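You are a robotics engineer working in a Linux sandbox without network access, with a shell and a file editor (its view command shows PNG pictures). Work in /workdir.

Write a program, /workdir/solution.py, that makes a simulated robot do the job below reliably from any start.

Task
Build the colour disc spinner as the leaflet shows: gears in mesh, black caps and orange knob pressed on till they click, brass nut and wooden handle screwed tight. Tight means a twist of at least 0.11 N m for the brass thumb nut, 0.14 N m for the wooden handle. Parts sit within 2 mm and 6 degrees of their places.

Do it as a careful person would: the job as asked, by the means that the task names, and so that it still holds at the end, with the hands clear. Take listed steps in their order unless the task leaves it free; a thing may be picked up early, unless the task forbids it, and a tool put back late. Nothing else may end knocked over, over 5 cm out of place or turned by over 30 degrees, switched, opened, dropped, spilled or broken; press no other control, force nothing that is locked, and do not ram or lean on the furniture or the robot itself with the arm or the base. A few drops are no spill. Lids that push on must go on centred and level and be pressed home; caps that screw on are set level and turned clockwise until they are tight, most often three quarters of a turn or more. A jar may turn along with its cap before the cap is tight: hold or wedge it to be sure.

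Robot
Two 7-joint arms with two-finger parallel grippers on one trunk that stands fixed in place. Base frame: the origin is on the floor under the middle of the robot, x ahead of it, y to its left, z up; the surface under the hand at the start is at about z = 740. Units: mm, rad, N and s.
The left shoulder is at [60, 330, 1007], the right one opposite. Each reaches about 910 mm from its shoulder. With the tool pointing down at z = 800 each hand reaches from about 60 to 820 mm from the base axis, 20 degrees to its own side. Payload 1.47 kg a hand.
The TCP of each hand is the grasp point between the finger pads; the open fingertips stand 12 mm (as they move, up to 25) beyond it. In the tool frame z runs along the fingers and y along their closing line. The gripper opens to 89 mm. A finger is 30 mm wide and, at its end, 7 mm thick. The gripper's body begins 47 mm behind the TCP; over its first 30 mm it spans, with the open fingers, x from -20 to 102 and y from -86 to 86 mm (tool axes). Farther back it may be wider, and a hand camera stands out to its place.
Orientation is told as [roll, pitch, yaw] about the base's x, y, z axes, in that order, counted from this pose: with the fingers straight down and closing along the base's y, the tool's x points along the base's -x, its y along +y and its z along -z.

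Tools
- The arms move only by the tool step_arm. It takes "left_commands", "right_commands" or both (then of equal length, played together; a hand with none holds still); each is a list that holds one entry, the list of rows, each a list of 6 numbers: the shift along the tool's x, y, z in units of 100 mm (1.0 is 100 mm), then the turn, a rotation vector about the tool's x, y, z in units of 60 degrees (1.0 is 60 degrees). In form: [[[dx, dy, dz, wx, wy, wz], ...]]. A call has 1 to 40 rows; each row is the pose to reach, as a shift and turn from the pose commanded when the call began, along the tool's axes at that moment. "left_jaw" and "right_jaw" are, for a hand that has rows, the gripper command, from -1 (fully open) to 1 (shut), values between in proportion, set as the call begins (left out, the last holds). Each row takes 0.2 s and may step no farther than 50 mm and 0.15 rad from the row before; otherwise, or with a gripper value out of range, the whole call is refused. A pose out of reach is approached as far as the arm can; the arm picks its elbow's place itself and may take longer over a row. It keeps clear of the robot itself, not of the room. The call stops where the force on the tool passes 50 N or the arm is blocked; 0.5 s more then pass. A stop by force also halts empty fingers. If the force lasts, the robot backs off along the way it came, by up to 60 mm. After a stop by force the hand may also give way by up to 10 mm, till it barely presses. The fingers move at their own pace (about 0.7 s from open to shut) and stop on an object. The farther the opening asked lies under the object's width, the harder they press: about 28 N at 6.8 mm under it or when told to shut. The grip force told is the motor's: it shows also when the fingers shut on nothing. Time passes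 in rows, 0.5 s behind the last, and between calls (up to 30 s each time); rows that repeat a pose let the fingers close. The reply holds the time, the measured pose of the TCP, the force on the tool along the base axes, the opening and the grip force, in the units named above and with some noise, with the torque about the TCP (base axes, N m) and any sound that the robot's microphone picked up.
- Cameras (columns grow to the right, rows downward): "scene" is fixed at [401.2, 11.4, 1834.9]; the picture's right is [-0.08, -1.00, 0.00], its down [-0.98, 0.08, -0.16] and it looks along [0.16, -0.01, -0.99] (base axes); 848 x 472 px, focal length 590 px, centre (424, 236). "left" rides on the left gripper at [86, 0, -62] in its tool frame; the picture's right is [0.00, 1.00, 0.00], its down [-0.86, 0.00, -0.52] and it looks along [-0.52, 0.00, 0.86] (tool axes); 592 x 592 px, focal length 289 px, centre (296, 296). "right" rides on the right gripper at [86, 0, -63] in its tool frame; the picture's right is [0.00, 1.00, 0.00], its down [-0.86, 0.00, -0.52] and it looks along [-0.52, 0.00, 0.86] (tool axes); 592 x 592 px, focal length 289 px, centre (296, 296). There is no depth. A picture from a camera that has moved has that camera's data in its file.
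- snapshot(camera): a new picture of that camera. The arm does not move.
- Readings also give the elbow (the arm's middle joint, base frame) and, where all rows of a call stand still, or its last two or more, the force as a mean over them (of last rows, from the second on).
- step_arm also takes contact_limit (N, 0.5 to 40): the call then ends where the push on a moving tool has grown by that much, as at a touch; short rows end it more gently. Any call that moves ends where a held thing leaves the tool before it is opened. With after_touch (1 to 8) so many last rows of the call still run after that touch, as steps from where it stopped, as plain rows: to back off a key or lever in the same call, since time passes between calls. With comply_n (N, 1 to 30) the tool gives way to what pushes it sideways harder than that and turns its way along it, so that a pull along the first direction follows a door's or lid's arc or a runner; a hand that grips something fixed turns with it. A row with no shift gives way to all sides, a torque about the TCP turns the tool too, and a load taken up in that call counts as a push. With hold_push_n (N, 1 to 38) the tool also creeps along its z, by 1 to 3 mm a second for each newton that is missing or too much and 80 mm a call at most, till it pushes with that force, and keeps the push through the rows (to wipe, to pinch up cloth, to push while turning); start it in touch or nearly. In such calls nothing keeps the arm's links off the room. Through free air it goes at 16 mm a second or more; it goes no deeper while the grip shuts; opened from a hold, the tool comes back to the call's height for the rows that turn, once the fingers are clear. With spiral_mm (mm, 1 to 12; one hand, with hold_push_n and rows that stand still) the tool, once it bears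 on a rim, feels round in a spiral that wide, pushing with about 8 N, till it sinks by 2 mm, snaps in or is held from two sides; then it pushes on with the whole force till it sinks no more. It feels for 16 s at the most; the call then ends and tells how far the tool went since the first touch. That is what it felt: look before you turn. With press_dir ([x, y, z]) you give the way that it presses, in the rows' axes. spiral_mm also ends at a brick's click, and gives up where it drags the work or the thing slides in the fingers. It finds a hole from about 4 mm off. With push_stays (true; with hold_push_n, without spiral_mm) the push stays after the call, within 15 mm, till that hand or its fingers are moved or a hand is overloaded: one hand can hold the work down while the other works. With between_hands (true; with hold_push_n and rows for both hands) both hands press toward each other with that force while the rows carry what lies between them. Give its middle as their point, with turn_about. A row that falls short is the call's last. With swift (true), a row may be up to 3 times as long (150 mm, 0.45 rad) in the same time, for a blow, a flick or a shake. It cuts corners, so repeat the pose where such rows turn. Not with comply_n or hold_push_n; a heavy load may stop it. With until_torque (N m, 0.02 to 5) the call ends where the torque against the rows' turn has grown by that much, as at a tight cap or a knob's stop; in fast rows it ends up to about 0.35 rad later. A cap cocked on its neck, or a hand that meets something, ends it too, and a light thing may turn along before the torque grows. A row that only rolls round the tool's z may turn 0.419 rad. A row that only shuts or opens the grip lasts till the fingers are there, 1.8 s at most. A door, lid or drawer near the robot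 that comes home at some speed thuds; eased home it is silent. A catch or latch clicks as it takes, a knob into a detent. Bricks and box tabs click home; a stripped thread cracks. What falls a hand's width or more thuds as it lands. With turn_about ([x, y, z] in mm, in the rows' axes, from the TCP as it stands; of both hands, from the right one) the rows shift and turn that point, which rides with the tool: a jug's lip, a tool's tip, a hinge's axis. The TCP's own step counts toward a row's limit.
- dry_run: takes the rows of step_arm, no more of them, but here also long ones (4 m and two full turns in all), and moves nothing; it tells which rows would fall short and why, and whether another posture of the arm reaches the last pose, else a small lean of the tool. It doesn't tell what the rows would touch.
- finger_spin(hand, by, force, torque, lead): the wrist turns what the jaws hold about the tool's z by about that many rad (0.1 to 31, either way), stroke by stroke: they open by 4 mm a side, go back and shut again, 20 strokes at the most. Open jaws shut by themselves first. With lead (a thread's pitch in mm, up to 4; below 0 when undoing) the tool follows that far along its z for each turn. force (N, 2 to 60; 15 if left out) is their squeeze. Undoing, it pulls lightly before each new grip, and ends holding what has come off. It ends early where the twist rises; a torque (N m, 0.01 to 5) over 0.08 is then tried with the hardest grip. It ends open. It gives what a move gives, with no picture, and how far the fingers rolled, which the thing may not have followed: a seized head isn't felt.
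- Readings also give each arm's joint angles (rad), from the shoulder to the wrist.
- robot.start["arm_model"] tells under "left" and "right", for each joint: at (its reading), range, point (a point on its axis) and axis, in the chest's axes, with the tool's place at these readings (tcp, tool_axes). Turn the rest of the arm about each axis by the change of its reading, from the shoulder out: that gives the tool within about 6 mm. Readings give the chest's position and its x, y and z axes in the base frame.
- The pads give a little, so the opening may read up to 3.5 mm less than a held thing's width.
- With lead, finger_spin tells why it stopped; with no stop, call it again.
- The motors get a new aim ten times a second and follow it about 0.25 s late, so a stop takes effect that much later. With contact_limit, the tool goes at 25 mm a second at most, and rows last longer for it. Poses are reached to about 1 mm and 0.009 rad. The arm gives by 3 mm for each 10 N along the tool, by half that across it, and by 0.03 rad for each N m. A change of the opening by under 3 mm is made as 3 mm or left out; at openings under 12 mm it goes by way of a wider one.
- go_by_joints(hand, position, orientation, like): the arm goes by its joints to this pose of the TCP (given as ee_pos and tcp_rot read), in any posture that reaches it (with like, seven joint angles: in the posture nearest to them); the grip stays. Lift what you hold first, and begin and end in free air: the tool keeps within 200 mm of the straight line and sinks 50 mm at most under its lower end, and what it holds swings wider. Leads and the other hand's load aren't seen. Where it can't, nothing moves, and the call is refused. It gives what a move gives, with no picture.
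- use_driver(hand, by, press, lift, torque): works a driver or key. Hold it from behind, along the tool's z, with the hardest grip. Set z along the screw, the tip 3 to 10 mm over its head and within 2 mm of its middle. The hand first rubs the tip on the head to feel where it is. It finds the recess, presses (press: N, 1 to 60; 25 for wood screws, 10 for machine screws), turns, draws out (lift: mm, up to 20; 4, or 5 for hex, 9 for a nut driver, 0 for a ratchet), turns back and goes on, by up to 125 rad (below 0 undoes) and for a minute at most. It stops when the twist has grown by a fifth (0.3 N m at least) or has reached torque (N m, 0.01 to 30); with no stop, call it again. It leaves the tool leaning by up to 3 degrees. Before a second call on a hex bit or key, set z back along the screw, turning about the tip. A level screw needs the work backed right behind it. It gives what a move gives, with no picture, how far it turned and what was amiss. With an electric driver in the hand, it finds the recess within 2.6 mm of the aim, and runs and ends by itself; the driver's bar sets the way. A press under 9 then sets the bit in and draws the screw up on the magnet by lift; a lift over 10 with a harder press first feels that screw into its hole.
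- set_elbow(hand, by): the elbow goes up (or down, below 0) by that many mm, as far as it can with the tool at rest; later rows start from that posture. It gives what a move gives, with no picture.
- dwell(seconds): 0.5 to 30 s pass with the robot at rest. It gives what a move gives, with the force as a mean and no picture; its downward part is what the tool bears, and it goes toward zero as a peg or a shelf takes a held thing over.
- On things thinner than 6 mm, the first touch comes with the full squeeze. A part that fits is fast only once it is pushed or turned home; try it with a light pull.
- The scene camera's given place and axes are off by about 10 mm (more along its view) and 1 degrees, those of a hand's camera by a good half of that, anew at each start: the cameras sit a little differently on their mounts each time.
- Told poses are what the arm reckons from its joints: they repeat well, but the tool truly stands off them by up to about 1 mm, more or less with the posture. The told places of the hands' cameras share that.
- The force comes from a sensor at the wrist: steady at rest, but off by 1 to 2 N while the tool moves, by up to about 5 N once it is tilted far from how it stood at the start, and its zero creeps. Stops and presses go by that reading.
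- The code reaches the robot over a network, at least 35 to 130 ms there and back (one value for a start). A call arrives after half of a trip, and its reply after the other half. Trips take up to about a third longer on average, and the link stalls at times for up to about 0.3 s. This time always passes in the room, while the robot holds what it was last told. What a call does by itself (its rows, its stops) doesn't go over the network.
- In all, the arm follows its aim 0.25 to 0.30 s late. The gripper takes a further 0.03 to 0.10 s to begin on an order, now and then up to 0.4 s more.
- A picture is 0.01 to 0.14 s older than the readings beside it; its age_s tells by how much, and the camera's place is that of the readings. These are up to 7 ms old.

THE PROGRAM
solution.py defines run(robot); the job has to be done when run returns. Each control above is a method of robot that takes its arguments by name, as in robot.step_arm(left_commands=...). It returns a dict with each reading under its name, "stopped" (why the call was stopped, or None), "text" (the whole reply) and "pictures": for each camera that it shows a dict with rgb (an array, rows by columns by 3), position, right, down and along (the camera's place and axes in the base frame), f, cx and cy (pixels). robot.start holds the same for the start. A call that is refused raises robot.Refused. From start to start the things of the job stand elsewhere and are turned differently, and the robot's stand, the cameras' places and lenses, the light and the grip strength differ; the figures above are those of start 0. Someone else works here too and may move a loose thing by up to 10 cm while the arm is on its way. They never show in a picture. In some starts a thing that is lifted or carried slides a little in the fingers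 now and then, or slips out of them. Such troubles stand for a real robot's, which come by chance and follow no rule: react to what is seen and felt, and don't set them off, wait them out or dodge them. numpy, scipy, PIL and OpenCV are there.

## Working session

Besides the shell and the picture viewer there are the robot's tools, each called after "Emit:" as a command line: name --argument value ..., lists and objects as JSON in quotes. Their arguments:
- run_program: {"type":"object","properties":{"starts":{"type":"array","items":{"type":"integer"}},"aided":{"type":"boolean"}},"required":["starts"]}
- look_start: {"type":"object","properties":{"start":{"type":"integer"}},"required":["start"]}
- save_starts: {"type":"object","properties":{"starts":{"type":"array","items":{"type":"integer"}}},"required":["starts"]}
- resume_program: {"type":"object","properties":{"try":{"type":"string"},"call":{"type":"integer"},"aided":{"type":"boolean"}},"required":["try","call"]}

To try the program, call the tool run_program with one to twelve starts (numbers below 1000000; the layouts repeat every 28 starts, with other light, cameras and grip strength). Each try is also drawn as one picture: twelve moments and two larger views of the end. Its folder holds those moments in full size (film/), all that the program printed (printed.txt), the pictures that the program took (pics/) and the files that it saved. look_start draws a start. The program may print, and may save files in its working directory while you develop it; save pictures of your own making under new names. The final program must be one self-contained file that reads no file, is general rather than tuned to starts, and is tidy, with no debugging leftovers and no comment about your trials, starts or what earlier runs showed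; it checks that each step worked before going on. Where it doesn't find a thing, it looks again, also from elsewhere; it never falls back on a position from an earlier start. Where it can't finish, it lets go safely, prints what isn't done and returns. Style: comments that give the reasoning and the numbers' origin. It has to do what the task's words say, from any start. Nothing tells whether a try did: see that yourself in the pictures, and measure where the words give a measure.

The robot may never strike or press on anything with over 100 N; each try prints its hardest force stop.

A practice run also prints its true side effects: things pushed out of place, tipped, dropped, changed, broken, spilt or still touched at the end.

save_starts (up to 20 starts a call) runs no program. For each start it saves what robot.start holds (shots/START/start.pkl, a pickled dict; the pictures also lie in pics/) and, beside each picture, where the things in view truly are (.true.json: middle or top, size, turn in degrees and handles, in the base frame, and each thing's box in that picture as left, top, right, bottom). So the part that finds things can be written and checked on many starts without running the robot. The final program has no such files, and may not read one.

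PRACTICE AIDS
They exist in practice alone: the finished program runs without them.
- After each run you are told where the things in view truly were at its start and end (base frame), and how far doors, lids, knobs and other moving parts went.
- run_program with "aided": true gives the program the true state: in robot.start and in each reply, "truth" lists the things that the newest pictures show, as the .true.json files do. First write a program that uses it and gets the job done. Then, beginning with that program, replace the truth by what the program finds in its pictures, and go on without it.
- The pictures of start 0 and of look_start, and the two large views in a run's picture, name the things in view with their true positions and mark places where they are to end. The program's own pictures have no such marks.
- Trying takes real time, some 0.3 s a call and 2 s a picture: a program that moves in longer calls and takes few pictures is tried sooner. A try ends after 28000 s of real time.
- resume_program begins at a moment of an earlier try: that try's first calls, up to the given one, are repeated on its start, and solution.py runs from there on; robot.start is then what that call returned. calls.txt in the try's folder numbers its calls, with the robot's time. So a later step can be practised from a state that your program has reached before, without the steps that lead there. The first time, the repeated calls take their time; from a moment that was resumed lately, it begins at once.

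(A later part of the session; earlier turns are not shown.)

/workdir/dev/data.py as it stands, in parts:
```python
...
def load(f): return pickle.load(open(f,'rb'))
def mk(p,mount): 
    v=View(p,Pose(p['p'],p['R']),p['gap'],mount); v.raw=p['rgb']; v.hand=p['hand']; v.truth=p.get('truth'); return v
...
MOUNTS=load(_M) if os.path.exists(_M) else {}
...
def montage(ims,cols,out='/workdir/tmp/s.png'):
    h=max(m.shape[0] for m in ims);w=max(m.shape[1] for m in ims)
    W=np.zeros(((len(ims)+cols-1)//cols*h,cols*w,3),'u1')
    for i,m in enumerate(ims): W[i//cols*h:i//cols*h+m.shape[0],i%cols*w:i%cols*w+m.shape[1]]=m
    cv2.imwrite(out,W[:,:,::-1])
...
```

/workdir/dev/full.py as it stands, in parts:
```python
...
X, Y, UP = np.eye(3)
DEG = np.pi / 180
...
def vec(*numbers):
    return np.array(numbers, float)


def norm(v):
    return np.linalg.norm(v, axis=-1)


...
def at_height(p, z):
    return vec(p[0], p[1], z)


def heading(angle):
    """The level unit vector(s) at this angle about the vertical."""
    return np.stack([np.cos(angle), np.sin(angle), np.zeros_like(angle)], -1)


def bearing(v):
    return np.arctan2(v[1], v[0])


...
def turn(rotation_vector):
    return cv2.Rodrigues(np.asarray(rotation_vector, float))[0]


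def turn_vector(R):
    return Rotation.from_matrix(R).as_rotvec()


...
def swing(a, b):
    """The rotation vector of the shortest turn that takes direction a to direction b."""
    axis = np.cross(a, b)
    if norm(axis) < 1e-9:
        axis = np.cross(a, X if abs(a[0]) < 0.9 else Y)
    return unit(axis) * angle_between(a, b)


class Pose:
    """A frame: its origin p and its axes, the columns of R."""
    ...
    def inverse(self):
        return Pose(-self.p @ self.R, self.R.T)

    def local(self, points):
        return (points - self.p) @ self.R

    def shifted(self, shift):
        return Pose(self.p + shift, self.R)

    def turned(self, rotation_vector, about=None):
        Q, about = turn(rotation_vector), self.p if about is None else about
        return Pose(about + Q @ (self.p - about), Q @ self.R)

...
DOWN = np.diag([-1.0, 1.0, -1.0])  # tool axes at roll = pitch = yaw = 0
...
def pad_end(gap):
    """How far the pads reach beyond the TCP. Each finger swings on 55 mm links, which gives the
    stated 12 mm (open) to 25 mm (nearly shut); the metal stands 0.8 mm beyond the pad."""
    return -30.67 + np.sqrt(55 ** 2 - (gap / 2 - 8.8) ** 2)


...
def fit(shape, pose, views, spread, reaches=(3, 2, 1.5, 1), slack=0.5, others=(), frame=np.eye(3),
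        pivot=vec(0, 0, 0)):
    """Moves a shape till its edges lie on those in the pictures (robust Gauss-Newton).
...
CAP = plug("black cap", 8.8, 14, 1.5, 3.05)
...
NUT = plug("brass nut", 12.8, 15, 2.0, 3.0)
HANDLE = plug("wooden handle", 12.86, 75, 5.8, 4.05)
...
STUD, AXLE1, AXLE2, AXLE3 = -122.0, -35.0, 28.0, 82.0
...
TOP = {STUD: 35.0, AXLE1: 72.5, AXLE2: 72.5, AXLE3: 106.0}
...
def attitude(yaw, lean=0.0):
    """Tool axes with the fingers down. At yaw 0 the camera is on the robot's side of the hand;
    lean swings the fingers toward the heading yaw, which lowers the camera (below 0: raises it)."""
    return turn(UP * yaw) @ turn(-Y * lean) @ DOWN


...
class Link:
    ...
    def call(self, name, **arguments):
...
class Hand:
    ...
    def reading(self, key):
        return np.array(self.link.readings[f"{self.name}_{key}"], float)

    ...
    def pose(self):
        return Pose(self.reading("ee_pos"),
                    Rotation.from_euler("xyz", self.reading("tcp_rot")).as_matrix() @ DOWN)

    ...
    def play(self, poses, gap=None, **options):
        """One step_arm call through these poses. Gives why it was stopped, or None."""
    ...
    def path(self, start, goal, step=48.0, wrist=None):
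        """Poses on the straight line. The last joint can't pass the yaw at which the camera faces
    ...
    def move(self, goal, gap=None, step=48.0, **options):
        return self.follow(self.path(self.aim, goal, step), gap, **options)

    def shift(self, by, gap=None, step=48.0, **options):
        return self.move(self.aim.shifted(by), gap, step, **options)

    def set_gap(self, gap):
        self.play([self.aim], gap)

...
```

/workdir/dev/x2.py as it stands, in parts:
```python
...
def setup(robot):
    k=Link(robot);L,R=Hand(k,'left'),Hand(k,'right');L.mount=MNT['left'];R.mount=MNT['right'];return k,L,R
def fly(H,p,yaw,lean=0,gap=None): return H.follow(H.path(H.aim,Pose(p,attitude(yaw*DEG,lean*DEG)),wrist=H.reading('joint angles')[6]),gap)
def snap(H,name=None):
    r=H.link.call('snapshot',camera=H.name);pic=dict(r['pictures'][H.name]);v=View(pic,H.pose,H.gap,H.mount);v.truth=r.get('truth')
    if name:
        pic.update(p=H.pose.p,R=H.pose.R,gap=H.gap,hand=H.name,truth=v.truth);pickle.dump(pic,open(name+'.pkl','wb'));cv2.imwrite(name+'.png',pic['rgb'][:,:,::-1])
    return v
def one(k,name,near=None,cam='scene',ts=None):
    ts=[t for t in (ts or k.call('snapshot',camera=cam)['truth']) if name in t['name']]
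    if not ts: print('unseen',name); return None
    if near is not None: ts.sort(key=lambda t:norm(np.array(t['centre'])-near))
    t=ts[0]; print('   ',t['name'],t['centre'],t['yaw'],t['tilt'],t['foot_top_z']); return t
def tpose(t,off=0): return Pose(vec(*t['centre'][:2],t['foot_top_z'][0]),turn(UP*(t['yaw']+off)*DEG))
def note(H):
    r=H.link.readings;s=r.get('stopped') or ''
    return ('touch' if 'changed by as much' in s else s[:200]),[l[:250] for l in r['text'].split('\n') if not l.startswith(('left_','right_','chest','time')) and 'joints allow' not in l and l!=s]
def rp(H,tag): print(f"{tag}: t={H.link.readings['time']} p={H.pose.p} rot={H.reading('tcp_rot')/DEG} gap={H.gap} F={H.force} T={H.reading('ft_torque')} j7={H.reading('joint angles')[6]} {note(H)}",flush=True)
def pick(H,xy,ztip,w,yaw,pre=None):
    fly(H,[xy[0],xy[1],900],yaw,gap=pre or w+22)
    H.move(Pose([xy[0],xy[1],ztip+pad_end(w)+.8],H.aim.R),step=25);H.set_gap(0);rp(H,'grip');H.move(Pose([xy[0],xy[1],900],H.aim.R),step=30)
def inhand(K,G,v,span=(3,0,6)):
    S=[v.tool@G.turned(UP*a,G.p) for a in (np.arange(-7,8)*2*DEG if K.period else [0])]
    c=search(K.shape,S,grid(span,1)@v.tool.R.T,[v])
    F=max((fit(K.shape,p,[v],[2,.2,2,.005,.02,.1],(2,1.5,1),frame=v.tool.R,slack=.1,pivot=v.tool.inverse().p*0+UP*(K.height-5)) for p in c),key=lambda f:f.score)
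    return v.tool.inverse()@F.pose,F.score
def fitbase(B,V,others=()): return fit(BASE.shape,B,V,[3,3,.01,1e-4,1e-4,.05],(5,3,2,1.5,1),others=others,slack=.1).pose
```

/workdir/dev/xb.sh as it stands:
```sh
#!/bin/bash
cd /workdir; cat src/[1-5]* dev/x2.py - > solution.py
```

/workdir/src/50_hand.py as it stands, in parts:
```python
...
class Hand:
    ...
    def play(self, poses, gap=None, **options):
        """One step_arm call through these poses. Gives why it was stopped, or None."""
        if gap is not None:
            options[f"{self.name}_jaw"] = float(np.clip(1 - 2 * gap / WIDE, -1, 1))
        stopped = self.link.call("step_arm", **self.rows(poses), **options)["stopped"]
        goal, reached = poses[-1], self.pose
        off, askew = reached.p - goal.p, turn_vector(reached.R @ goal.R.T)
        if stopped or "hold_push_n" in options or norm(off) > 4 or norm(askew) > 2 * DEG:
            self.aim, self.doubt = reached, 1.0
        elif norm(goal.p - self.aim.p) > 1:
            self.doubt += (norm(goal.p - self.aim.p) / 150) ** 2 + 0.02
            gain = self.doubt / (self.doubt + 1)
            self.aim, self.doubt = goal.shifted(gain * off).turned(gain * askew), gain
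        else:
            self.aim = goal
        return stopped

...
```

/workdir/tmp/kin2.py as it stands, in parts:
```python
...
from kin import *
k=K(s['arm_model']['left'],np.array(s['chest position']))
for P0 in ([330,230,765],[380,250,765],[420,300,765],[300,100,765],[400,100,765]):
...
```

View /workdir/tmp/s.png

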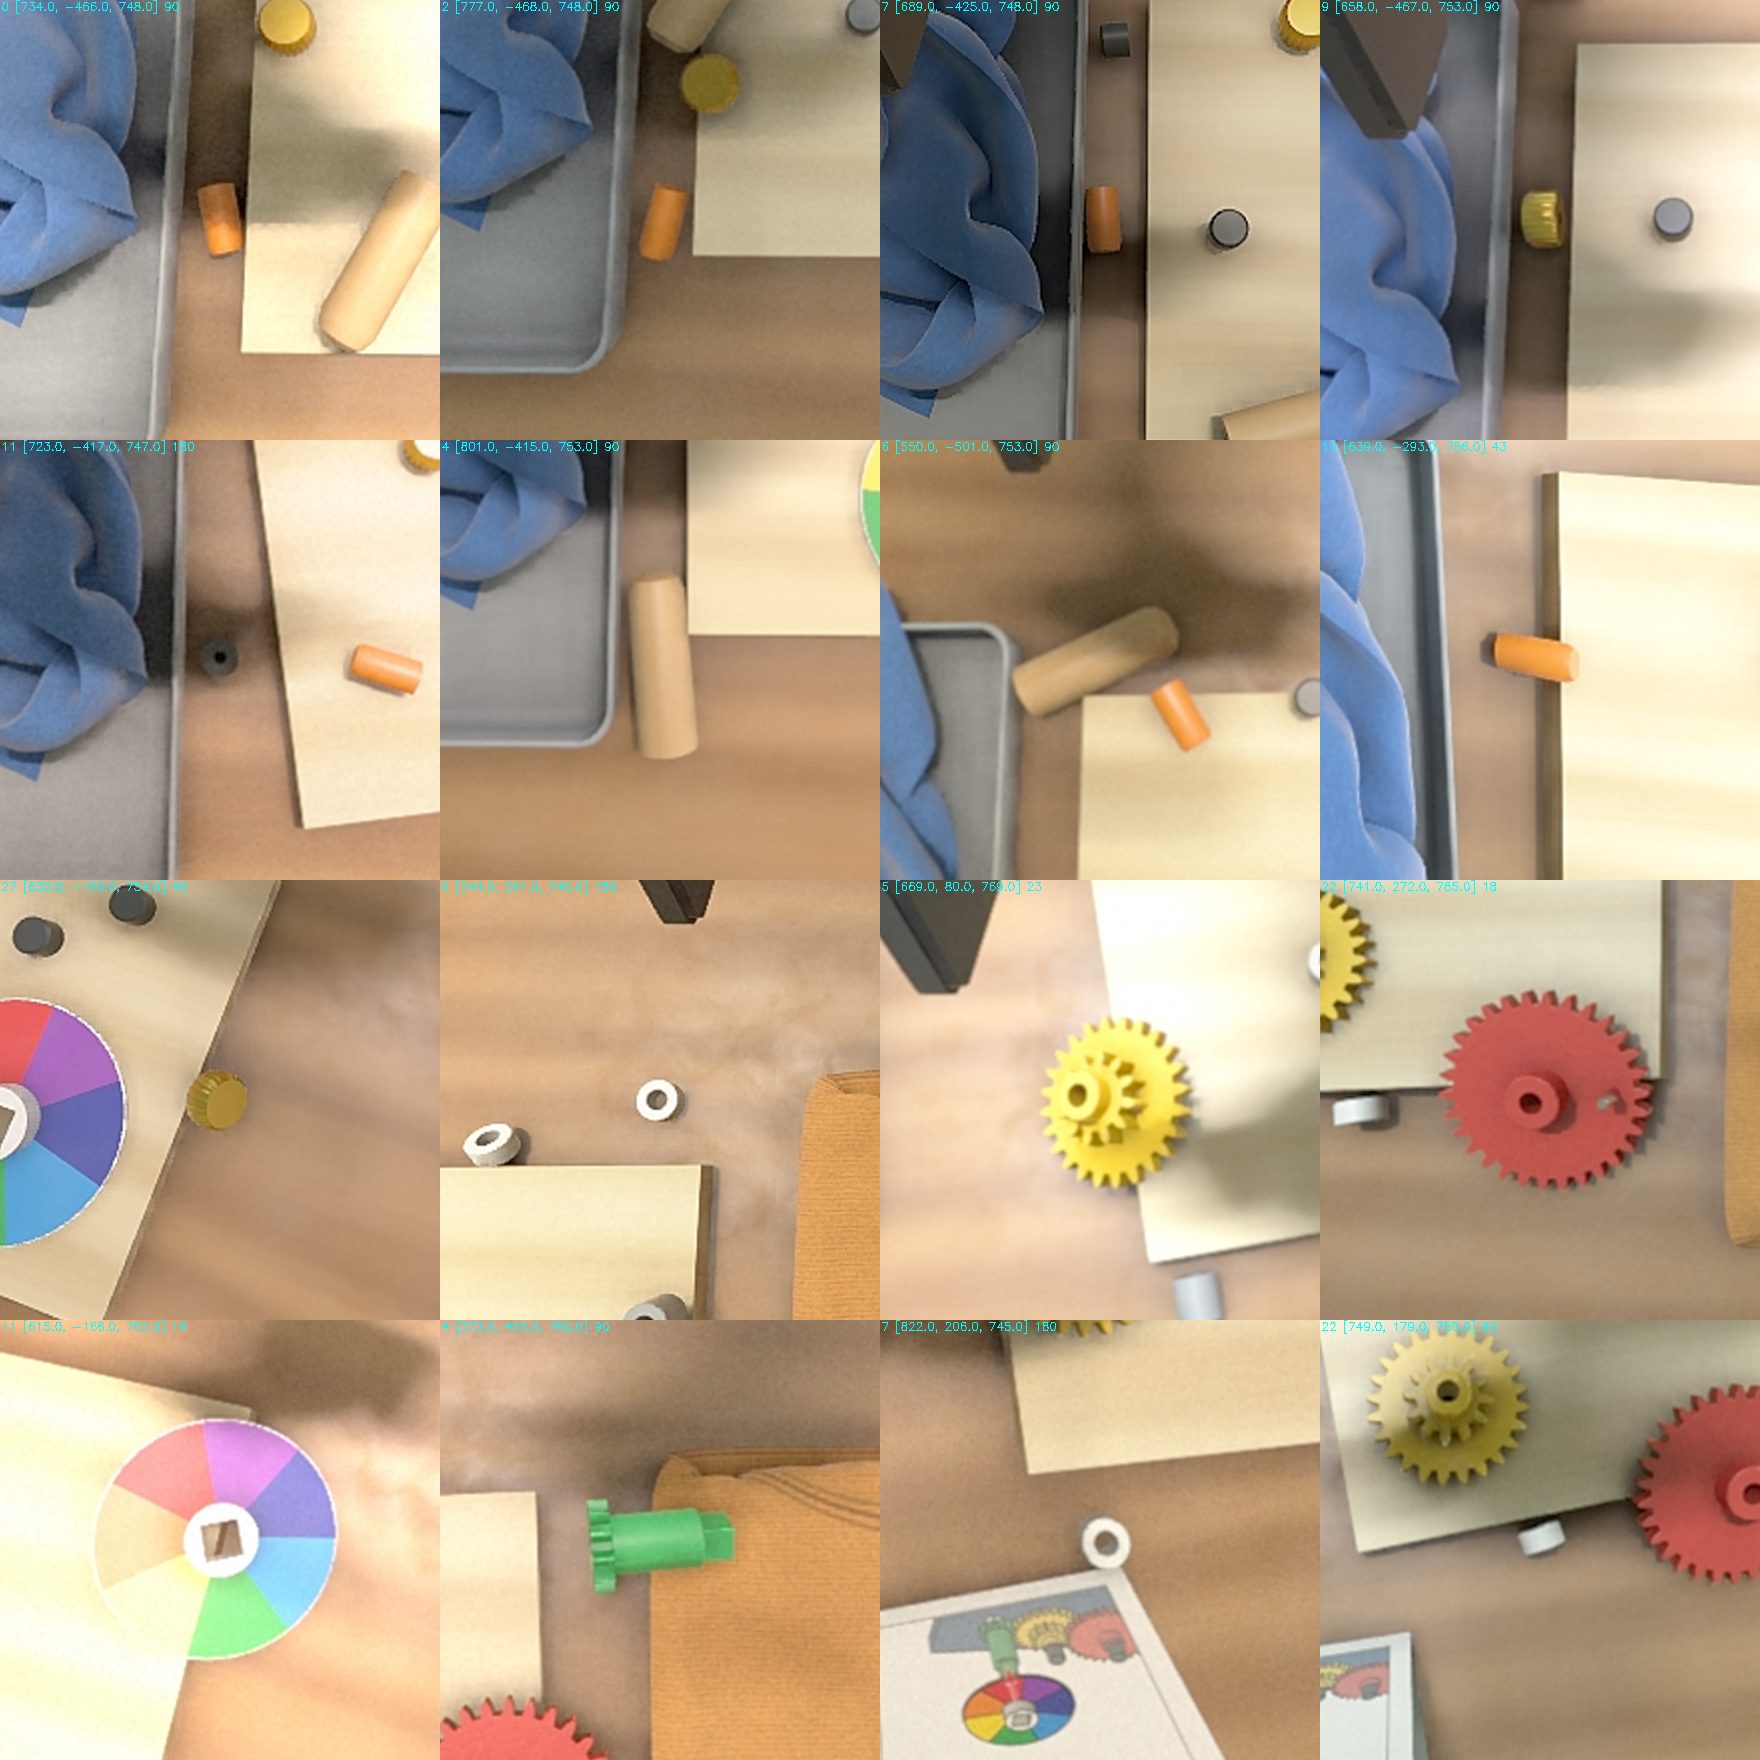

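```bash
cd /workdir; python3 - <<'EOF'
import pickle
s=pickle.load(open('shots/0/start.pkl','rb'));m=s['arm_model']
print(m.keys()); print(m['right'])
EOF
cat >> dev/x2.py <<'EOF'
def joints_pts(H):
    m=H.link.robot.start['arm_model'][H.name] if 'arm_model' in H.link.robot.start else AM[H.name]
    T=Pose([0,0,1006.9]);out=[]
    for j,q in zip(m['joints'],H.reading('joint angles')):
        out.append((T@np.array(j['point']),T.R@np.array(j['axis'])))
        T=T@Pose([0,0,0]).turned(np.array(j['axis'])*(q-j['at']),np.array(j['point'],float))
    return out
EOF
python3 - <<'EOF'
import pickle
m=pickle.load(open('/workdir/shots/0/start.pkl','rb'))['arm_model']
open('/workdir/dev/x2.py','a').write('AM='+repr(m)+'\n')
EOF
```

```text
dict_keys(['left', 'right'])
{'at': [1.4008, -0.54576, -0.79151, 2.02284, -0.37804, 1.52646, -2.43578], 'range': [[-3.05433, 3.05433], [-2.02458, 2.05949], [-3.05433, 3.05433], [-0.05236, 3.15905], [-3.05433, 3.05433], [-1.65806, 3.10669], [-3.05433, 3.05433]], 'point': [[60.0, -330.0, 0.0], [60.0, -330.0, 0.0], [34.3, -479.9, 250.4], [76.4, -455.1, 269.6], [357.9, -252.9, 326.1], [357.9, -252.9, 326.1], [415.7, -203.7, 229.0]], 'axis': [[0.0, 0.0, 1.0], [-0.9856, 0.1691, 0.0], [-0.0878, -0.5116, 0.8547], [-0.5899, 0.7181, 0.3693], [0.7604, 0.6478, -0.0451], [-0.6485, 0.7612, 0.0006], [-0.0009, -0.0001, -1.0]], 'slides': [False, False, False, False, False, False, False], 'tcp': [415.5, -203.7, 79.2], 'tool_axes': [[-1.0, 0.0002, 0.0009], [0.0002, 1.0, -0.0001], [-0.0009, -0.0001, -1.0]]}
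```

```bash
cd /workdir; python3 - <<'EOF'
s=open('dev/x2.py').read()
a=s.index('def joints_pts');b=s.index('AM=')
s=s[:a]+'''def joints_pts(H):
    m=AM[H.name];T=Pose([0,0,1006.9]);out=[]
    for p,a,q0,q in zip(m['point'],m['axis'],m['at'],H.reading('joint angles')):
        out.append((T@np.array(p),T.R@np.array(a)))
        T=T@Pose([0,0,0]).turned(np.array(a)*(q-q0),np.array(p,float))
    return out
'''+s[b:]
open('dev/x2.py','w').write(s)
EOF
dev/xb.sh <<'EOF'
def run(robot):
    k,L,R=setup(robot)
    fly(L,[300,450,1000],90)
    for xy in([340,-270],[440,-200]):
      for psi in(0,25,50,75,100):
        fly(R,xy+[950],psi+180)
        fly(R,xy+[860],psi+180,-68)
        J=joints_pts(R);print(xy,psi,'q',R.reading('joint angles'),'J6',J[5][0]-R.pose.p,J[5][1],'elbow',R.reading('elbow'),note(R),np.degrees(norm(turn_vector(R.pose.R.T@attitude((psi+180)*DEG,-68*DEG)))).round(1))
        if psi in(50,100): k.call('snapshot',camera='scene')
        R.move(Pose(xy+[950],attitude((psi+180)*DEG)))
EOF
```

```text
(no output)
```

Emit:
resume_program --try "005_start0" --call 13

```text
start 0: the program ran to its end; ended at 104 s after 36 calls; force stops 0; side effects: none; picture: runs/013_start0/film.png
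truly, at the start (base frame, mm): spinner base middle [651.0, -46.0, 793.0], turned 40.0 degrees; short white spacer middle [597.0, 342.0, 761.0], turned -60.0 degrees; short white spacer middle [568.0, 200.0, 745.0], turned 140.0 degrees; tall grey spacer middle [520.0, 277.0, 750.0], turned 112.0 degrees; yellow double gear middle [758.0, 203.0, 771.0], turned -66.0 degrees; green pinion middle [649.0, 213.0, 787.0], turned 38.0 degrees; red crank gear middle [705.0, 328.0, 767.0], turned -5.0 degrees; rainbow disc middle [720.0, -298.0, 763.0], turned -90.0 degrees; black axle cap middle [529.0, -362.0, 749.0], turned -76.0 degrees; black axle cap middle [556.0, -410.0, 749.0], turned -89.0 degrees; orange crank knob middle [734.0, -466.0, 748.0], turned 103.0 degrees; brass thumb nut middle [646.0, -437.0, 763.0], turned 16.0 degrees; wooden handle middle [751.0, -392.0, 769.0], turned 60.0 degrees; gear parts board middle [695.0, 270.0, 748.0], turned -93.0 degrees; disc parts board middle [680.0, -338.0, 748.0], turned -90.0 degrees
truly, at the end (base frame, mm): spinner base middle [371.0, 0.0, 793.0], turned 90.0 degrees; short white spacer middle [597.0, 342.0, 761.0], turned -60.0 degrees; short white spacer middle [568.0, 200.0, 745.0], turned 140.0 degrees; tall grey spacer middle [520.0, 277.0, 750.0], turned 112.0 degrees; yellow double gear middle [758.0, 203.0, 771.0], turned -66.0 degrees; green pinion middle [649.0, 213.0, 787.0], turned 38.0 degrees; red crank gear middle [705.0, 328.0, 767.0], turned -5.0 degrees; rainbow disc middle [720.0, -298.0, 763.0], turned -90.0 degrees; black axle cap middle [529.0, -362.0, 749.0], turned -76.0 degrees; black axle cap middle [556.0, -410.0, 749.0], turned -89.0 degrees; orange crank knob middle [734.0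, -466.0, 748.0], turned 103.0 degrees; brass thumb nut middle [646.0, -437.0, 763.0], turned 16.0 degrees; wooden handle middle [751.0, -392.0, 769.0], turned 60.0 degrees; disc parts board middle [680.0, -338.0, 748.0], turned -90.0 degrees
[340, -270] 0 q [ 0.86 -1.39 -0.77  3.16 -1.32  1.02  1.08] J6 [-171.64  -66.48  180.99] [-0.72  0.47 -0.51] elbow [ -96.1 -567.1 1097. ] ('', ['right hand out of reach, approached as far as the arm can: row 7 (row 7: joint 4 at its end (1 is at the shoulder); short by 5.0 mm and 0.07 rad)']) 32.8
[340, -270] 25 q [ 0.86 -2.02 -1.3   3.16 -1.55  1.43  0.41] J6 [-171.76 -112.95  156.21] [-0.67  0.7  -0.24] elbow [ -78. -568.  893.] ('', ['right hand out of reach, approached as far as the arm can: row 7 (row 7: joint 2, 4 at its end (1 is at the shoulder); short by 5.0 mm and 0.052 rad)']) 31.4
[340, -270] 50 q [ 0.26 -1.67 -2.15  3.15 -1.41  0.84 -0.87] J6 [-198.7  -147.1    74.72] [-0.26  0.69  0.67] elbow [-207.9 -445.   950.1] ('', ["right hand out of reach, approached as far as the arm can: row 12 (row 12: the arm would meet the robot's body; short by 9.0 mm and 0.105 rad)"]) 6.5
[340, -270] 75 q [ 0.66 -1.72 -1.94  2.85 -0.88  0.99 -1.25] J6 [-130.97 -211.8    69.26] [-0.21  0.42  0.88] elbow [-135.8 -544.9  944.7] ('', []) 0.2
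[340, -270] 100 q [ 1.08 -1.69 -1.76  2.55 -0.62  1.26 -1.45] J6 [ -33.28 -242.17   83.16] [-0.18  0.34  0.92] elbow [ -30.1 -609.9  962.9] ('', []) 0.2
[440, -200] 0 q [ 0.97 -0.19 -0.44  2.91 -2.45  0.9   2.8 ] J6 [-201.46  -26.18  159.33] [-0.12 -0.94 -0.31] elbow [  73.  -350.2 1303.9] ('', []) 0.3
[440, -200] 25 q [-0.22  0.58  0.39  2.98 -0.21 -1.5  -0.3 ] J6 [-241.85  -87.39   25.71] [-0.3   0.91  0.28] elbow [ 261.  -353.8 1225.1] ('', []) 0.1
[440, -200] 50 q [ 1.53 -1.14 -1.95  2.98 -0.41 -0.45 -1.25] J6 [-207.99 -135.35   70.98] [-0.01  0.47  0.88] elbow [  98.  -606.1 1110.1] ('', []) 0.1
[440, -200] 75 q [ 1.43 -1.16 -1.74  2.72  0.13  0.33 -1.82] J6 [-127.   -195.76  110.84] [0.33 0.29 0.9 ] elbow [  73.9 -606.  1116.9] ('', []) 0.3
[440, -200] 100 q [ 1.77 -0.82 -1.92  2.35  0.44  0.94 -2.19] J6 [ -24.13 -219.56  134.07] [0.52 0.4  0.75] elbow [ 153.9 -541.1 1194. ] ('', []) 0.2
```

```bash
cd /workdir; cat >> dev/x2.py <<'EOF'
def lying(t,K,v):
    best=[]
    for s in(1,-1):
        a=heading((t['yaw']+90*s)*DEG);p=Pose(np.array(t['centre'])-a*K.height/2,turn(swing(UP,a)))
        best.append(fit(K.shape,p,v,[3,3,.5,.01,.01,.1],pivot=K.middle))
    print('   lying',[round(f.score,2) for f in best]);return max(best,key=lambda f:f.score).pose
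def tip(H,K,P,lam,px,pz,tilt,s=None):
    a=P.axis;c=P@(K.middle if s is None else UP*s);w=2*K.shape.drums[0].r
    yaw=bearing(-a);Rg=attitude(yaw,lam*DEG);T=Pose(c-Rg@vec(px,0,pad_end(w)-pz),Rg)
    fly(H,T.p-Rg[:,2]*70,yaw/DEG,lam,gap=w+14)
    H.move(T.shifted(-Rg[:,2]*15));H.move(T,contact_limit=5);rp(H,'at');H.set_gap(0);rp(H,'grip');G=H.pose.inverse()@P
    H.shift(UP*70);v=snap(H,'tip_'+K.name[-3:])
    S=vec(370,-260*(-H.side),0);yaw=80*H.side
    fly(H,S+UP*900,yaw);Rp=attitude(yaw*DEG,-tilt*DEG);T=Pose(S+UP*740-Rp@G.p,Rp)
    H.move(T.shifted(UP*60));rp(H,'tilted');print(joints_pts(H)[5][0]-H.pose.p);snap(H,'tilted_'+K.name[-3:])
    H.move(T.shifted(UP*10));H.move(T.shifted(-UP*5),contact_limit=3);rp(H,'set');print((H.pose@G).p,(H.pose@G).tilt/DEG)
    H.set_gap(w+20);H.shift(UP*100);H.move(Pose(S+UP*900,attitude(yaw*DEG)));rp(H,'up')
    v=snap(H,'stood_'+K.name[-3:]);t=one(H.link,K.name.split()[-1],S+UP*750,ts=v.truth)
    return fit(K.shape,tpose(t),[v],[2,2,.01,1e-4,1e-4,1e-4]).pose
def topgrip(H,K,P,depth,yaw):
    pick(H,P.p,P.p[2]+K.height-depth,K.grip_width,yaw);return Pose([0,0,pad_end(K.grip_width)+.8-depth+K.height],DOWN)
def over(H,K,G,B,x,z,yaw,name=None,others=()):
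    fly(H,at_height(B@vec(x,0,0),max(H.aim.p[2],930)),yaw)
    def at(p):
        R_=turn(swing(attitude(yaw*DEG)@G.axis,UP))@attitude(yaw*DEG); return Pose(p-R_@G.p,R_)
    H.move(at(B@vec(x,0,z+10)));v=snap(H,name);G,s=inhand(K,G,v);B=fitbase(B,[v],[(K.shape,v.tool@G),*others]);print('G',G.p,G.axis/DEG,s,'B',B.p)
    H.move(at(B@vec(x,0,z+2)),step=6);H.move(at(B@vec(x,0,z-12)),contact_limit=3);rp(H,'touch');print('  rel',(H.pose@G).p-B@vec(x,0,z))
    return G,B
EOF
dev/xb.sh <<'EOF'
def run(robot):
    k,L,R=setup(robot)
    fly(L,[300,450,1000],90)
    ts=k.call('snapshot',camera='scene')['truth'];B=tpose(one(k,'spinner base',ts=ts))
    fly(R,[700,-380,900],-20);v=snap(R);P=lying(one(k,'handle',ts=v.truth),HANDLE,[v])
    P=tip(R,HANDLE,P,20,0,8,70)
    G=topgrip(R,HANDLE,P,25,-30)
    G,B=over(R,HANDLE,G,B,STUD,TOP[STUD],-30,'h_over')
    for i in range(4):
        r=k.call('finger_spin',hand='right',by=25,force=15,torque=.2,lead=1.25);R.aim=R.pose;rp(R,'spin');one(k,'handle',cam='right')
        if r['stopped']:break
    snap(R,'h_done');R.shift(UP*60)
    fly(R,[480,-340,880],-20);v=snap(R);P=lying(one(k,'cap',[529,-362,749],ts=v.truth),CAP,[v])
    P=tip(R,CAP,P,10,-8,5,68)
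    G=topgrip(R,CAP,P,11,-30)
    G,B=over(R,CAP,G,B,AXLE1,TOP[AXLE1],-10,'c_over')
    for f in(5,10,15,20,28):
        R.play([R.aim]*6,hold_push_n=f);rp(R,f'push {f}');print('  rel',(R.pose@G).p-B@vec(AXLE1,0,63))
    R.set_gap(40);snap(R,'c_done');one(k,'cap',R.pose.p,cam='right');R.shift(UP*80)
    fly(R,[600,-420,900],-20);v=snap(R);P=tpose(one(k,'nut',ts=v.truth))
    G=topgrip(R,NUT,P,12,-30)
    G,B=over(R,NUT,G,B,AXLE3,TOP[AXLE3],-10,'n_over')
    for i in range(4):
        r=k.call('finger_spin',hand='right',by=25,force=15,torque=.16,lead=1.0);R.aim=R.pose;rp(R,'spin');one(k,'nut',cam='right')
        if r['stopped']:break
    snap(R,'n_done');R.shift(UP*60)
    fly(R,[690,-468,850],-90+90,gap=0);R.move(Pose([690,-468,790],R.aim.R));R.move(Pose([690,-468,748+25],R.aim.R),contact_limit=5);rp(R,'in gap')
    R.shift(vec(0,30,0),contact_limit=15);rp(R,'pushed');R.shift(vec(0,-4,0));R.shift(UP*90);snap(R,'gap')
EOF
```

```text
(no output)
```

Emit:
resume_program --try "005_start0" --call 13 --aided true

```text
start 0: the program crashed; ended at 29 s after 6 calls; force stops 0; side effects: none; picture: runs/014_start0/film.png
truly, at the start (base frame, mm): spinner base middle [651.0, -46.0, 793.0], turned 40.0 degrees; short white spacer middle [597.0, 342.0, 761.0], turned -60.0 degrees; short white spacer middle [568.0, 200.0, 745.0], turned 140.0 degrees; tall grey spacer middle [520.0, 277.0, 750.0], turned 112.0 degrees; yellow double gear middle [758.0, 203.0, 771.0], turned -66.0 degrees; green pinion middle [649.0, 213.0, 787.0], turned 38.0 degrees; red crank gear middle [705.0, 328.0, 767.0], turned -5.0 degrees; rainbow disc middle [720.0, -298.0, 763.0], turned -90.0 degrees; black axle cap middle [529.0, -362.0, 749.0], turned -76.0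 degrees; black axle cap middle [556.0, -410.0, 749.0], turned -89.0 degrees; orange crank knob middle [734.0, -466.0, 748.0], turned 103.0 degrees; brass thumb nut middle [646.0, -437.0, 763.0], turned 16.0 degrees; wooden handle middle [751.0, -392.0, 769.0], turned 60.0 degrees; gear parts board middle [695.0, 270.0, 748.0], turned -93.0 degrees; disc parts board middle [680.0, -338.0, 748.0], turned -90.0 degrees
truly, at the end (base frame, mm): spinner base middle [371.0, 0.0, 793.0], turned 90.0 degrees; short white spacer middle [597.0, 342.0, 761.0], turned -60.0 degrees; short white spacer middle [568.0, 200.0, 745.0], turned 140.0 degrees; tall grey spacer middle [520.0, 277.0, 750.0], turned 112.0 degrees; yellow double gear middle [758.0, 203.0, 771.0], turned -66.0 degrees; green pinion middle [649.0, 213.0, 787.0], turned 38.0 degrees; red crank gear middle [705.0, 328.0, 767.0], turned -5.0 degrees; rainbow disc middle [720.0, -298.0, 763.0], turned -90.0 degrees; black axle cap middle [529.0, -362.0, 749.0], turned -76.0 degrees; black axle cap middle [556.0, -410.0, 749.0], turned -89.0 degrees; orange crank knob middle [734.0, -466.0, 748.0], turned 103.0 degrees; brass thumb nut middle [646.0, -437.0, 763.0], turned 16.0 degrees; wooden handle middle [751.0, -392.0, 769.0], turned 60.0 degrees; disc parts board middle [680.0, -338.0, 748.0], turned -90.0 degrees; blue cloth middle [661.0, -558.0, 766.0], its own corners [[783.0, -555.0, 745.0], [676.0, -595.0, 745.0], [540.0, -585.0, 764.0], [673.0, -565.0, 792.0]], 20% lying open; grey tray middle [685.0, -585.0, 752.0], turned -180.0 degrees
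    spinner base [371.0, 0.0, 793.0] 90.0 0 [740.0, 846.0]
    wooden handle [751.0, -392.0, 769.0] 60.0 90 [756.0, 781.0]
   lying [0.43, 0.75]
Traceback (most recent call last):
  File "solution.py", line 556, in call
    reply = getattr(self.robot, name)(**arguments)
Refused: row 1 steps farther than a row can; nothing moved

The above exception was the direct cause of the following exception:

Traceback (most recent call last):
  File "solution.py", line 727, in run
    P=tip(R,HANDLE,P,20,0,8,70)
  File "solution.py", line 703, in tip
    fly(H,T.p-Rg[:,2]*70,yaw/DEG,lam,gap=w+14)
    ~~~^^^^^^^^^^^^^^^^^^^^^^^^^^^^^^^^^^^^^^^
  File "solution.py", line 662, in fly
    def fly(H,p,yaw,lean=0,gap=None): return H.follow(H.path(H.aim,Pose(p,attitude(yaw*DEG,lean*DEG)),wrist=H.reading('joint angles')[6]),gap)
                                             ~~~~~~~~^^^^^^^^^^^^^^^^^^^^^^^^^^^^^^^^^^^^^^^^^^^^^^^^^^^^^^^^^^^^^^^^^^^^^^^^^^^^^^^^^^^^^^^^^
  File "solution.py", line 639, in follow
    stopped = self.play(poses[:count], gap, **options)
  File "solution.py", line 599, in play
    stopped = self.link.call("step_arm", **self.rows(poses), **options)["stopped"]
              ~~~~~~~~~~~~~~^^^^^^^^^^^^^^^^^^^^^^^^^^^^^^^^^^^^^^^^^^^
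  File "solution.py", line 558, in call
    raise Trouble(f"{name} was refused: {refusal}") from refusal
<run_path>.Trouble: step_arm was refused: row 1 steps farther than a row can; nothing moved
```

```bash
cd /workdir; cat $(ls -d runs/0*|tail -1)/printed.txt | cut -c1-420 | head -44
```

```text
    spinner base [371.0, 0.0, 793.0] 90.0 0 [740.0, 846.0]
    wooden handle [751.0, -392.0, 769.0] 60.0 90 [756.0, 781.0]
   lying [0.43, 0.75]
Traceback (most recent call last):
  File "solution.py", line 556, in call
    reply = getattr(self.robot, name)(**arguments)
Refused: row 1 steps farther than a row can; nothing moved

The above exception was the direct cause of the following exception:

Traceback (most recent call last):
  File "solution.py", line 727, in run
    P=tip(R,HANDLE,P,20,0,8,70)
  File "solution.py", line 703, in tip
    fly(H,T.p-Rg[:,2]*70,yaw/DEG,lam,gap=w+14)
    ~~~^^^^^^^^^^^^^^^^^^^^^^^^^^^^^^^^^^^^^^^
  File "solution.py", line 662, in fly
    def fly(H,p,yaw,lean=0,gap=None): return H.follow(H.path(H.aim,Pose(p,attitude(yaw*DEG,lean*DEG)),wrist=H.reading('joint angles')[6]),gap)
                                             ~~~~~~~~^^^^^^^^^^^^^^^^^^^^^^^^^^^^^^^^^^^^^^^^^^^^^^^^^^^^^^^^^^^^^^^^^^^^^^^^^^^^^^^^^^^^^^^^^
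  File "solution.py", line 639, in follow
    stopped = self.play(poses[:count], gap, **options)
  File "solution.py", line 599, in play
    stopped = self.link.call("step_arm", **self.rows(poses), **options)["stopped"]
              ~~~~~~~~~~~~~~^^^^^^^^^^^^^^^^^^^^^^^^^^^^^^^^^^^^^^^^^^^
  File "solution.py", line 558, in call
    raise Trouble(f"{name} was refused: {refusal}") from refusal
<run_path>.Trouble: step_arm was refused: row 1 steps farther than a row can; nothing moved
```

```bash
cd /workdir; python3 - <<'EOF'
s=open('src/50_hand.py').read()
s=s.replace('''        if stopped or "hold_push_n" in options or norm(off) > 4 or norm(askew) > 2 * DEG:
            self.aim, self.doubt = reached, 1.0
''','''        if stopped or "hold_push_n" in options:
            self.aim, self.doubt = reached, 1.0
        elif "out of reach" in self.link.readings["text"] and (norm(off) > 2 or norm(askew) > DEG):
            self.aim, self.doubt, stopped = reached, 1.0, "out of reach"
''')
open('src/50_hand.py','w').write(s)
s=open('solution.py').read()
s=s[s.index('def run(robot)'):].replace("P,20,0,8,70)","P,0,0,9,86)")
open('tmp/run.txt','w').write(s)
EOF
dev/xb.sh < tmp/run.txt
```

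```text
(no output)
```

Emit:
resume_program --try "005_start0" --call 13 --aided true

```text
start 0: the program ran to its end; ended at 254 s after 95 calls; force stops 0; side effects: none; picture: runs/015_start0/film.png
truly, at the start (base frame, mm): spinner base middle [651.0, -46.0, 793.0], turned 40.0 degrees; short white spacer middle [597.0, 342.0, 761.0], turned -60.0 degrees; short white spacer middle [568.0, 200.0, 745.0], turned 140.0 degrees; tall grey spacer middle [520.0, 277.0, 750.0], turned 112.0 degrees; yellow double gear middle [758.0, 203.0, 771.0], turned -66.0 degrees; green pinion middle [649.0, 213.0, 787.0], turned 38.0 degrees; red crank gear middle [705.0, 328.0, 767.0], turned -5.0 degrees; rainbow disc middle [720.0, -298.0, 763.0], turned -90.0 degrees; black axle cap middle [529.0, -362.0, 749.0], turned -76.0 degrees; black axle cap middle [556.0, -410.0, 749.0], turned -89.0 degrees; orange crank knob middle [734.0, -466.0, 748.0], turned 103.0 degrees; brass thumb nut middle [646.0, -437.0, 763.0], turned 16.0 degrees; wooden handle middle [751.0, -392.0, 769.0], turned 60.0 degrees; gear parts board middle [695.0, 270.0, 748.0], turned -93.0 degrees; disc parts board middle [680.0, -338.0, 748.0], turned -90.0 degrees
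truly, at the end (base frame, mm): spinner base middle [371.0, 0.0, 793.0], turned 90.0 degrees; short white spacer middle [597.0, 342.0, 761.0], turned -60.0 degrees; short white spacer middle [568.0, 200.0, 745.0], turned 140.0 degrees; tall grey spacer middle [520.0, 277.0, 750.0], turned 112.0 degrees; yellow double gear middle [758.0, 203.0, 771.0], turned -66.0 degrees; green pinion middle [649.0, 213.0, 787.0], turned 38.0 degrees; red crank gear middle [705.0, 328.0, 767.0], turned -5.0 degrees; rainbow disc middle [720.0, -277.0, 763.0], turned -90.0 degrees; black axle cap middle [371.0, -35.0, 810.0], turned -49.0 degrees; black axle cap middle [556.0, -410.0, 749.0], turned -89.0 degrees; orange crank knob middle [734.0, -466.0, 748.0], turned 103.0 degrees; brass thumb nut middle [739.0, -398.0, 763.0], turned 41.0 degrees; wooden handle middle [370.0, -122.0, 800.0], turned -62.0 degrees; blue cloth middle [661.0, -558.0, 766.0], its own corners [[783.0, -555.0, 745.0], [676.0, -595.0, 745.0], [540.0, -585.0, 764.0], [673.0, -565.0, 792.0]], 20% lying open; disc parts board middle [681.0, -317.0, 748.0], turned -90.0 degrees; grey tray middle [685.0, -585.0, 752.0], turned -180.0 degrees
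 369.53 -260.02  741.57] 12.341550683729103
up: t=188.5 p=[ 370.1 -260.9  900.1] rot=[  0.11   0.4  -80.1 ] gap=38.0 F=[-0.1 -0.2  0.1] T=[0.03 0.   0.01] j7=-1.319 ('', [])
    black axle cap [370.0, -261.0, 747.0] -69.0 0 [740.0, 754.0]
grip: t=194.1 p=[ 369.7 -260.8  767.8] rot=[  0.11   0.11 -30.08] gap=17.7 F=[ 0.  -0.3  0. ] T=[0.06 0.01 0.  ] j7=-2.316 ('', [])
G [-1.13 -0.04 28.63] [  0.37   0.01 -57.29] 0.7459258718523668 B [370.65  -0.33 740.  ]
touch: t=200.9 p=[370.  -35.4 832.4] rot=[ 0.17  0.29 -9.97] gap=17.7 F=[ 0.6 -0.2  0.7] T=[0.01 0.01 0.01] j7=-2.26 ('touch', [])
  rel [ 0.63 -0.2  -8.73]
push 5: t=202.8 p=[370.  -35.2 832.3] rot=[  0.29   0.23 -10.08] gap=17.7 F=[ 1.2 -1.6  4.5] T=[0.   0.   0.01] j7=-2.257 ('', [])
  rel [0.67 0.05 0.67]
push 10: t=204.6 p=[370.1 -35.6 831.1] rot=[ 0.29  0.11 -9.91] gap=17.7 F=[-0.5 -3.3  9. ] T=[-0.03  0.03 -0.08] j7=-2.257 ('', ['heard: snap'])
  rel [ 0.83 -0.35 -0.53]
push 15: t=206.4 p=[370.  -35.6 831. ] rot=[  0.17   0.   -10.03] gap=17.7 F=[-2.3 -4.9 13.5] T=[-0.1   0.01 -0.11] j7=-2.255 ('', [])
  rel [ 0.77 -0.42 -0.63]
push 20: t=208.2 p=[370.1 -35.5 830.7] rot=[ 0.17  0.11 -9.91] gap=17.7 F=[-4.1 -7.2 20. ] T=[-0.15  0.09 -0.07] j7=-2.257 ('', [])
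  rel [ 0.82 -0.31 -0.93]
push 28: t=210.0 p=[371.4 -35.6 821.3] rot=[  0.4    0.   -10.03] gap=17.7 F=[-2.9 -8.6 21.7] T=[-0.13  0.06 -0.05] j7=-2.272 ('', [])
  rel [  2.19  -0.31 -10.33]
    black axle cap [371.0, -35.0, 810.0] -49.0 0 [803.0, 817.0]
    brass thumb nut [646.0, -437.0, 763.0] 16.0 0 [756.0, 771.0]
grip: t=222.6 p=[ 646.9 -438.   784.3] rot=[ -0.23  -0.11 -30.02] gap=0.0 F=[ 0.  -0.2  0.1] T=[0.03 0.01 0.  ] j7=-2.979 ('', [])
G [ 2.55  0.   33.44] [  0.    0.  -57.3] 0.1566111481242576 B [371.18  -0.18 740.  ]
touch: t=230.6 p=[375.   81.3 870.7] rot=[  0.29   0.   -10.03] gap=0.0 F=[-0.1 -0.4  0.4] T=[0.05 0.02 0.01] j7=-2.044 ('touch', [])
  rel [ 0.55  0.09 -8.74]
spin: t=232.7 p=[375.1  81.4 870.7] rot=[  0.29   0.   -10.03] gap=0.0 F=[ 0.  -0.1  0. ] T=[0.03 0.02 0.01] j7=-2.042 ('the jaws are shut, and hold nothing', ['fingers rolled: 0.0', 'strokes: 0', 'stopped: the jaws are shut, and hold nothing'])
    brass thumb nut [739.0, -419.0, 763.0] 41.0 0 [756.0, 771.0]
in gap: t=250.5 p=[ 690.  -467.1  773.1] rot=[-0.23 -0.11  0.17] gap=0.0 F=[0.2 0.  0.1] T=[0.01 0.03 0.  ] j7=2.562 ('', [])
pushed: t=252.3 p=[ 690.5 -438.5  774.3] rot=[-0.4  -0.11  0.17] gap=0.0 F=[ 1.3 -2.7  2. ] T=[-0.01  0.    0.  ] j7=2.602 ('', [])
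```

```bash
cd /workdir; cat $(ls -d runs/0*|tail -1)/printed.txt | cut -c1-420 | head -44
```

```text
    spinner base [371.0, 0.0, 793.0] 90.0 0 [740.0, 846.0]
    wooden handle [751.0, -392.0, 769.0] 60.0 90 [756.0, 781.0]
   lying [0.43, 0.75]
at: t=35.4 p=[ 750.3 -391.6  784.2] rot=[ -0.11   0.   150.11] gap=40.0 F=[0.1 0.1 0.3] T=[0.01 0.02 0.01] j7=0.108 ('', [])
grip: t=36.4 p=[ 750.3 -391.6  784.2] rot=[ -0.11   0.   149.6 ] gap=25.5 F=[0.  0.1 0.3] T=[0. 0. 0.] j7=0.117 ('', [])
tilted: t=46.5 p=[ 371.5 -272.   837.6] rot=[  0.17  86.   -79.93] gap=25.5 F=[0.2 1.1 0.9] T=[-0.16 -0.02  0.03] j7=-1.897 ('', [])
[ -28.67 -253.6    40.96]
set: t=48.5 p=[ 371.7 -272.6  788.6] rot=[  0.8  85.6 -79.3] gap=25.5 F=[-0.1  1.3  1.5] T=[-0.21  0.01  0.  ] j7=-1.958 ('touch', [])
[ 370.28 -260.44  750.41] 4.336322006590048
up: t=54.4 p=[ 369.9 -260.7  900. ] rot=[  0.34   0.11 -79.81] gap=45.3 F=[ 0.  -0.2 -0.1] T=[0.03 0.01 0.01] j7=-1.073 ('', [])
    wooden handle [371.0, -262.0, 777.0] -168.0 0 [740.0, 815.0]
grip: t=59.5 p=[ 370.1 -261.7  815.2] rot=[ -0.11   0.   -30.02] gap=26.0 F=[ 0.  -0.2  0.4] T=[0.   0.01 0.  ] j7=-1.785 ('', [])
G [ 0.   -0.09 75.01] [  0.17   0.06 -57.3 ] 0.523496857537955 B [370.94  -0.23 740.  ]
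touch: t=65.2 p=[ 372.  -122.   851.2] rot=[  0.29   0.23 -29.91] gap=26.0 F=[ 0.1 -0.3  0.7] T=[-0.03  0.02 -0.01] j7=-1.724 ('touch', [])
  rel [0.91 0.63 1.2 ]
spin: t=129.1 p=[ 370.6 -122.4  847.8] rot=[-0.92  0.11 59.7 ] gap=38.4 F=[ 0.  -0.1  0. ] T=[0.03 0.02 0.01] j7=2.669 ('', ['fingers rolled: 20.42', 'strokes: 7'])
    wooden handle [371.0, -122.0, 800.0] 113.0 0 [763.0, 838.0]
spin: t=153.3 p=[ 369.5 -121.4  847.4] rot=[ -0.06   0.52 120.49] gap=38.4 F=[ 0.1 -0.2  0. ] T=[0.04 0.03 0.01] j7=1.606 ('the twist at the wrist rose to the torque asked for', ['fingers rolled: 2.304', 'strokes: 3', 'stopped: the twist at the wrist rose to the torque asked for'])
    wooden handle [370.0, -122.0, 800.0] -62.0 0 [762.0, 837.0]
    black axle cap [529.0, -362.0, 749.0] -76.0 90 [738.0, 760.0]
   lying [0.75, 0.69]
at: t=171.7 p=[ 539.2 -360.   767.3] rot=[   0.     -9.97 -165.99] gap=31.3 F=[-0.9  0.2  3.5] T=[0.03 0.09 0.01] j7=-0.51 ('', [])
grip: t=172.9 p=[ 539.4 -359.9  767.6] rot=[   0.     -9.68 -165.87] gap=17.9 F=[ 1.5 -0.3  2.6] T=[ 0.04  0.02 -0.01] j7=-0.51 ('', [])
tilted: t=180.9 p=[ 372.9 -273.4  822.3] rot=[ -0.46  68.07 -80.39] gap=17.9 F=[0.  1.  0.8] T=[-0.14 -0.01  0.02] j7=-2.264 ('', [])
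[ -20.19 -217.59  137.01]
set: t=183.3 p=[ 372.4 -274.   763.6] rot=[ -0.46  68.01 -80.39] gap=17.9 F=[-0.1  0.8  1.7] T=[-0.14  0.01  0.02] j7=-2.318 ('touch', [])
[ 369.53 -260.02  741.57] 12.341550683729103
up: t=188.5 p=[ 370.1 -260.9  900.1] rot=[  0.11   0.4  -80.1 ] gap=38.0 F=[-0.1 -0.2  0.1] T=[0.03 0.   0.01] j7=-1.319 ('', [])
    black axle cap [370.0, -261.0, 747.0] -69.0 0 [740.0, 754.0]
grip: t=194.1 p=[ 369.7 -260.8  767.8] rot=[  0.11   0.11 -30.08] gap=17.7 F=[ 0.  -0.3  0. ] T=[0.06 0.01 0.  ] j7=-2.316 ('', [])
G [-1.13 -0.04 28.63] [  0.37   0.01 -57.29] 0.7459258718523668 B [370.65  -0.33 740.  ]
touch: t=200.9 p=[370.  -35.4 832.4] rot=[ 0.17  0.29 -9.97] gap=17.7 F=[ 0.6 -0.2  0.7] T=[0.01 0.01 0.01] j7=-2.26 ('touch', [])
  rel [ 0.63 -0.2  -8.73]
push 5: t=202.8 p=[370.  -35.2 832.3] rot=[  0.29   0.23 -10.08] gap=17.7 F=[ 1.2 -1.6  4.5] T=[0.   0.   0.01] j7=-2.257 ('', [])
  rel [0.67 0.05 0.67]
push 10: t=204.6 p=[370.1 -35.6 831.1] rot=[ 0.29  0.11 -9.91] gap=17.7 F=[-0.5 -3.3  9. ] T=[-0.03  0.03 -0.08] j7=-2.257 ('', ['heard: snap'])
  rel [ 0.83 -0.35 -0.53]
push 15: t=206.4 p=[370.  -35.6 831. ] rot=[  0.17   0.   -10.03] gap=17.7 F=[-2.3 -4.9 13.5] T=[-0.1   0.01 -0.11] j7=-2.255 ('', [])
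  rel [ 0.77 -0.42 -0.63]
push 20: t=208.2 p=[370.1 -35.5 830.7] rot=[ 0.17  0.11 -9.91] gap=17.7 F=[-4.1 -7.2 20. ] T=[-0.15  0.09 -0.07] j7=-2.257 ('', [])
  rel [ 0.82 -0.31 -0.93]
push 28: t=210.0 p=[371.4 -35.6 821.3] rot=[  0.4    0.   -10.03] gap=17.7 F=[-2.9 -8.6 21.7] T=[-0.13  0.06 -0.05] j7=-2.272 ('', [])
  rel [  2.19  -0.31 -10.33]
    black axle cap [371.0, -35.0, 810.0] -49.0 0 [803.0, 817.0]
```

```bash
cd /workdir
cat > tmp/t3.py <<'EOF'
import sys; sys.path.insert(0,'/workdir/dev')
from data import *
r='runs/015_start0/';ims=[]
for n in('tip_dle','tilted_dle','h_over','tilted_cap','c_over','gap'):
    v=mk(load(r+n+'.pkl'),MOUNTS[0,'right'])
    for t in v.truth:
        if 'handle' in t['name'] and 'dle' in n or 'tray' in t['name']: print(n,t['name'],v.tool.local(np.array(t['centre'])),t['centre'],t['size'],t['foot_top_z'])
    ims.append(v.raw[::-1,::-1])
montage(ims,3)
EOF
python3 tmp/t3.py
```

```text
tip_dle wooden handle [ 1.04 -0.58 15.5 ] [751.0, -392.0, 839.0] [26.0, 25.0, 75.0] [826.0, 852.0]
tip_dle grey tray [ 41.78 199.46 102.1 ] [685.0, -585.0, 752.0] [300.0, 200.0, 25.0] [740.0, 765.0]
tilted_dle wooden handle [ 0.39 -0.06 14.23] [369.0, -258.0, 837.0] [26.0, 25.0, 75.0] [799.0, 875.0]
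tilted_cap grey tray [-199.43  253.21 -309.12] [685.0, -585.0, 752.0] [300.0, 200.0, 25.0] [740.0, 765.0]
gap grey tray [   4.99 -142.83  111.41] [685.0, -585.0, 752.0] [300.0, 200.0, 25.0] [740.0, 765.0]
```

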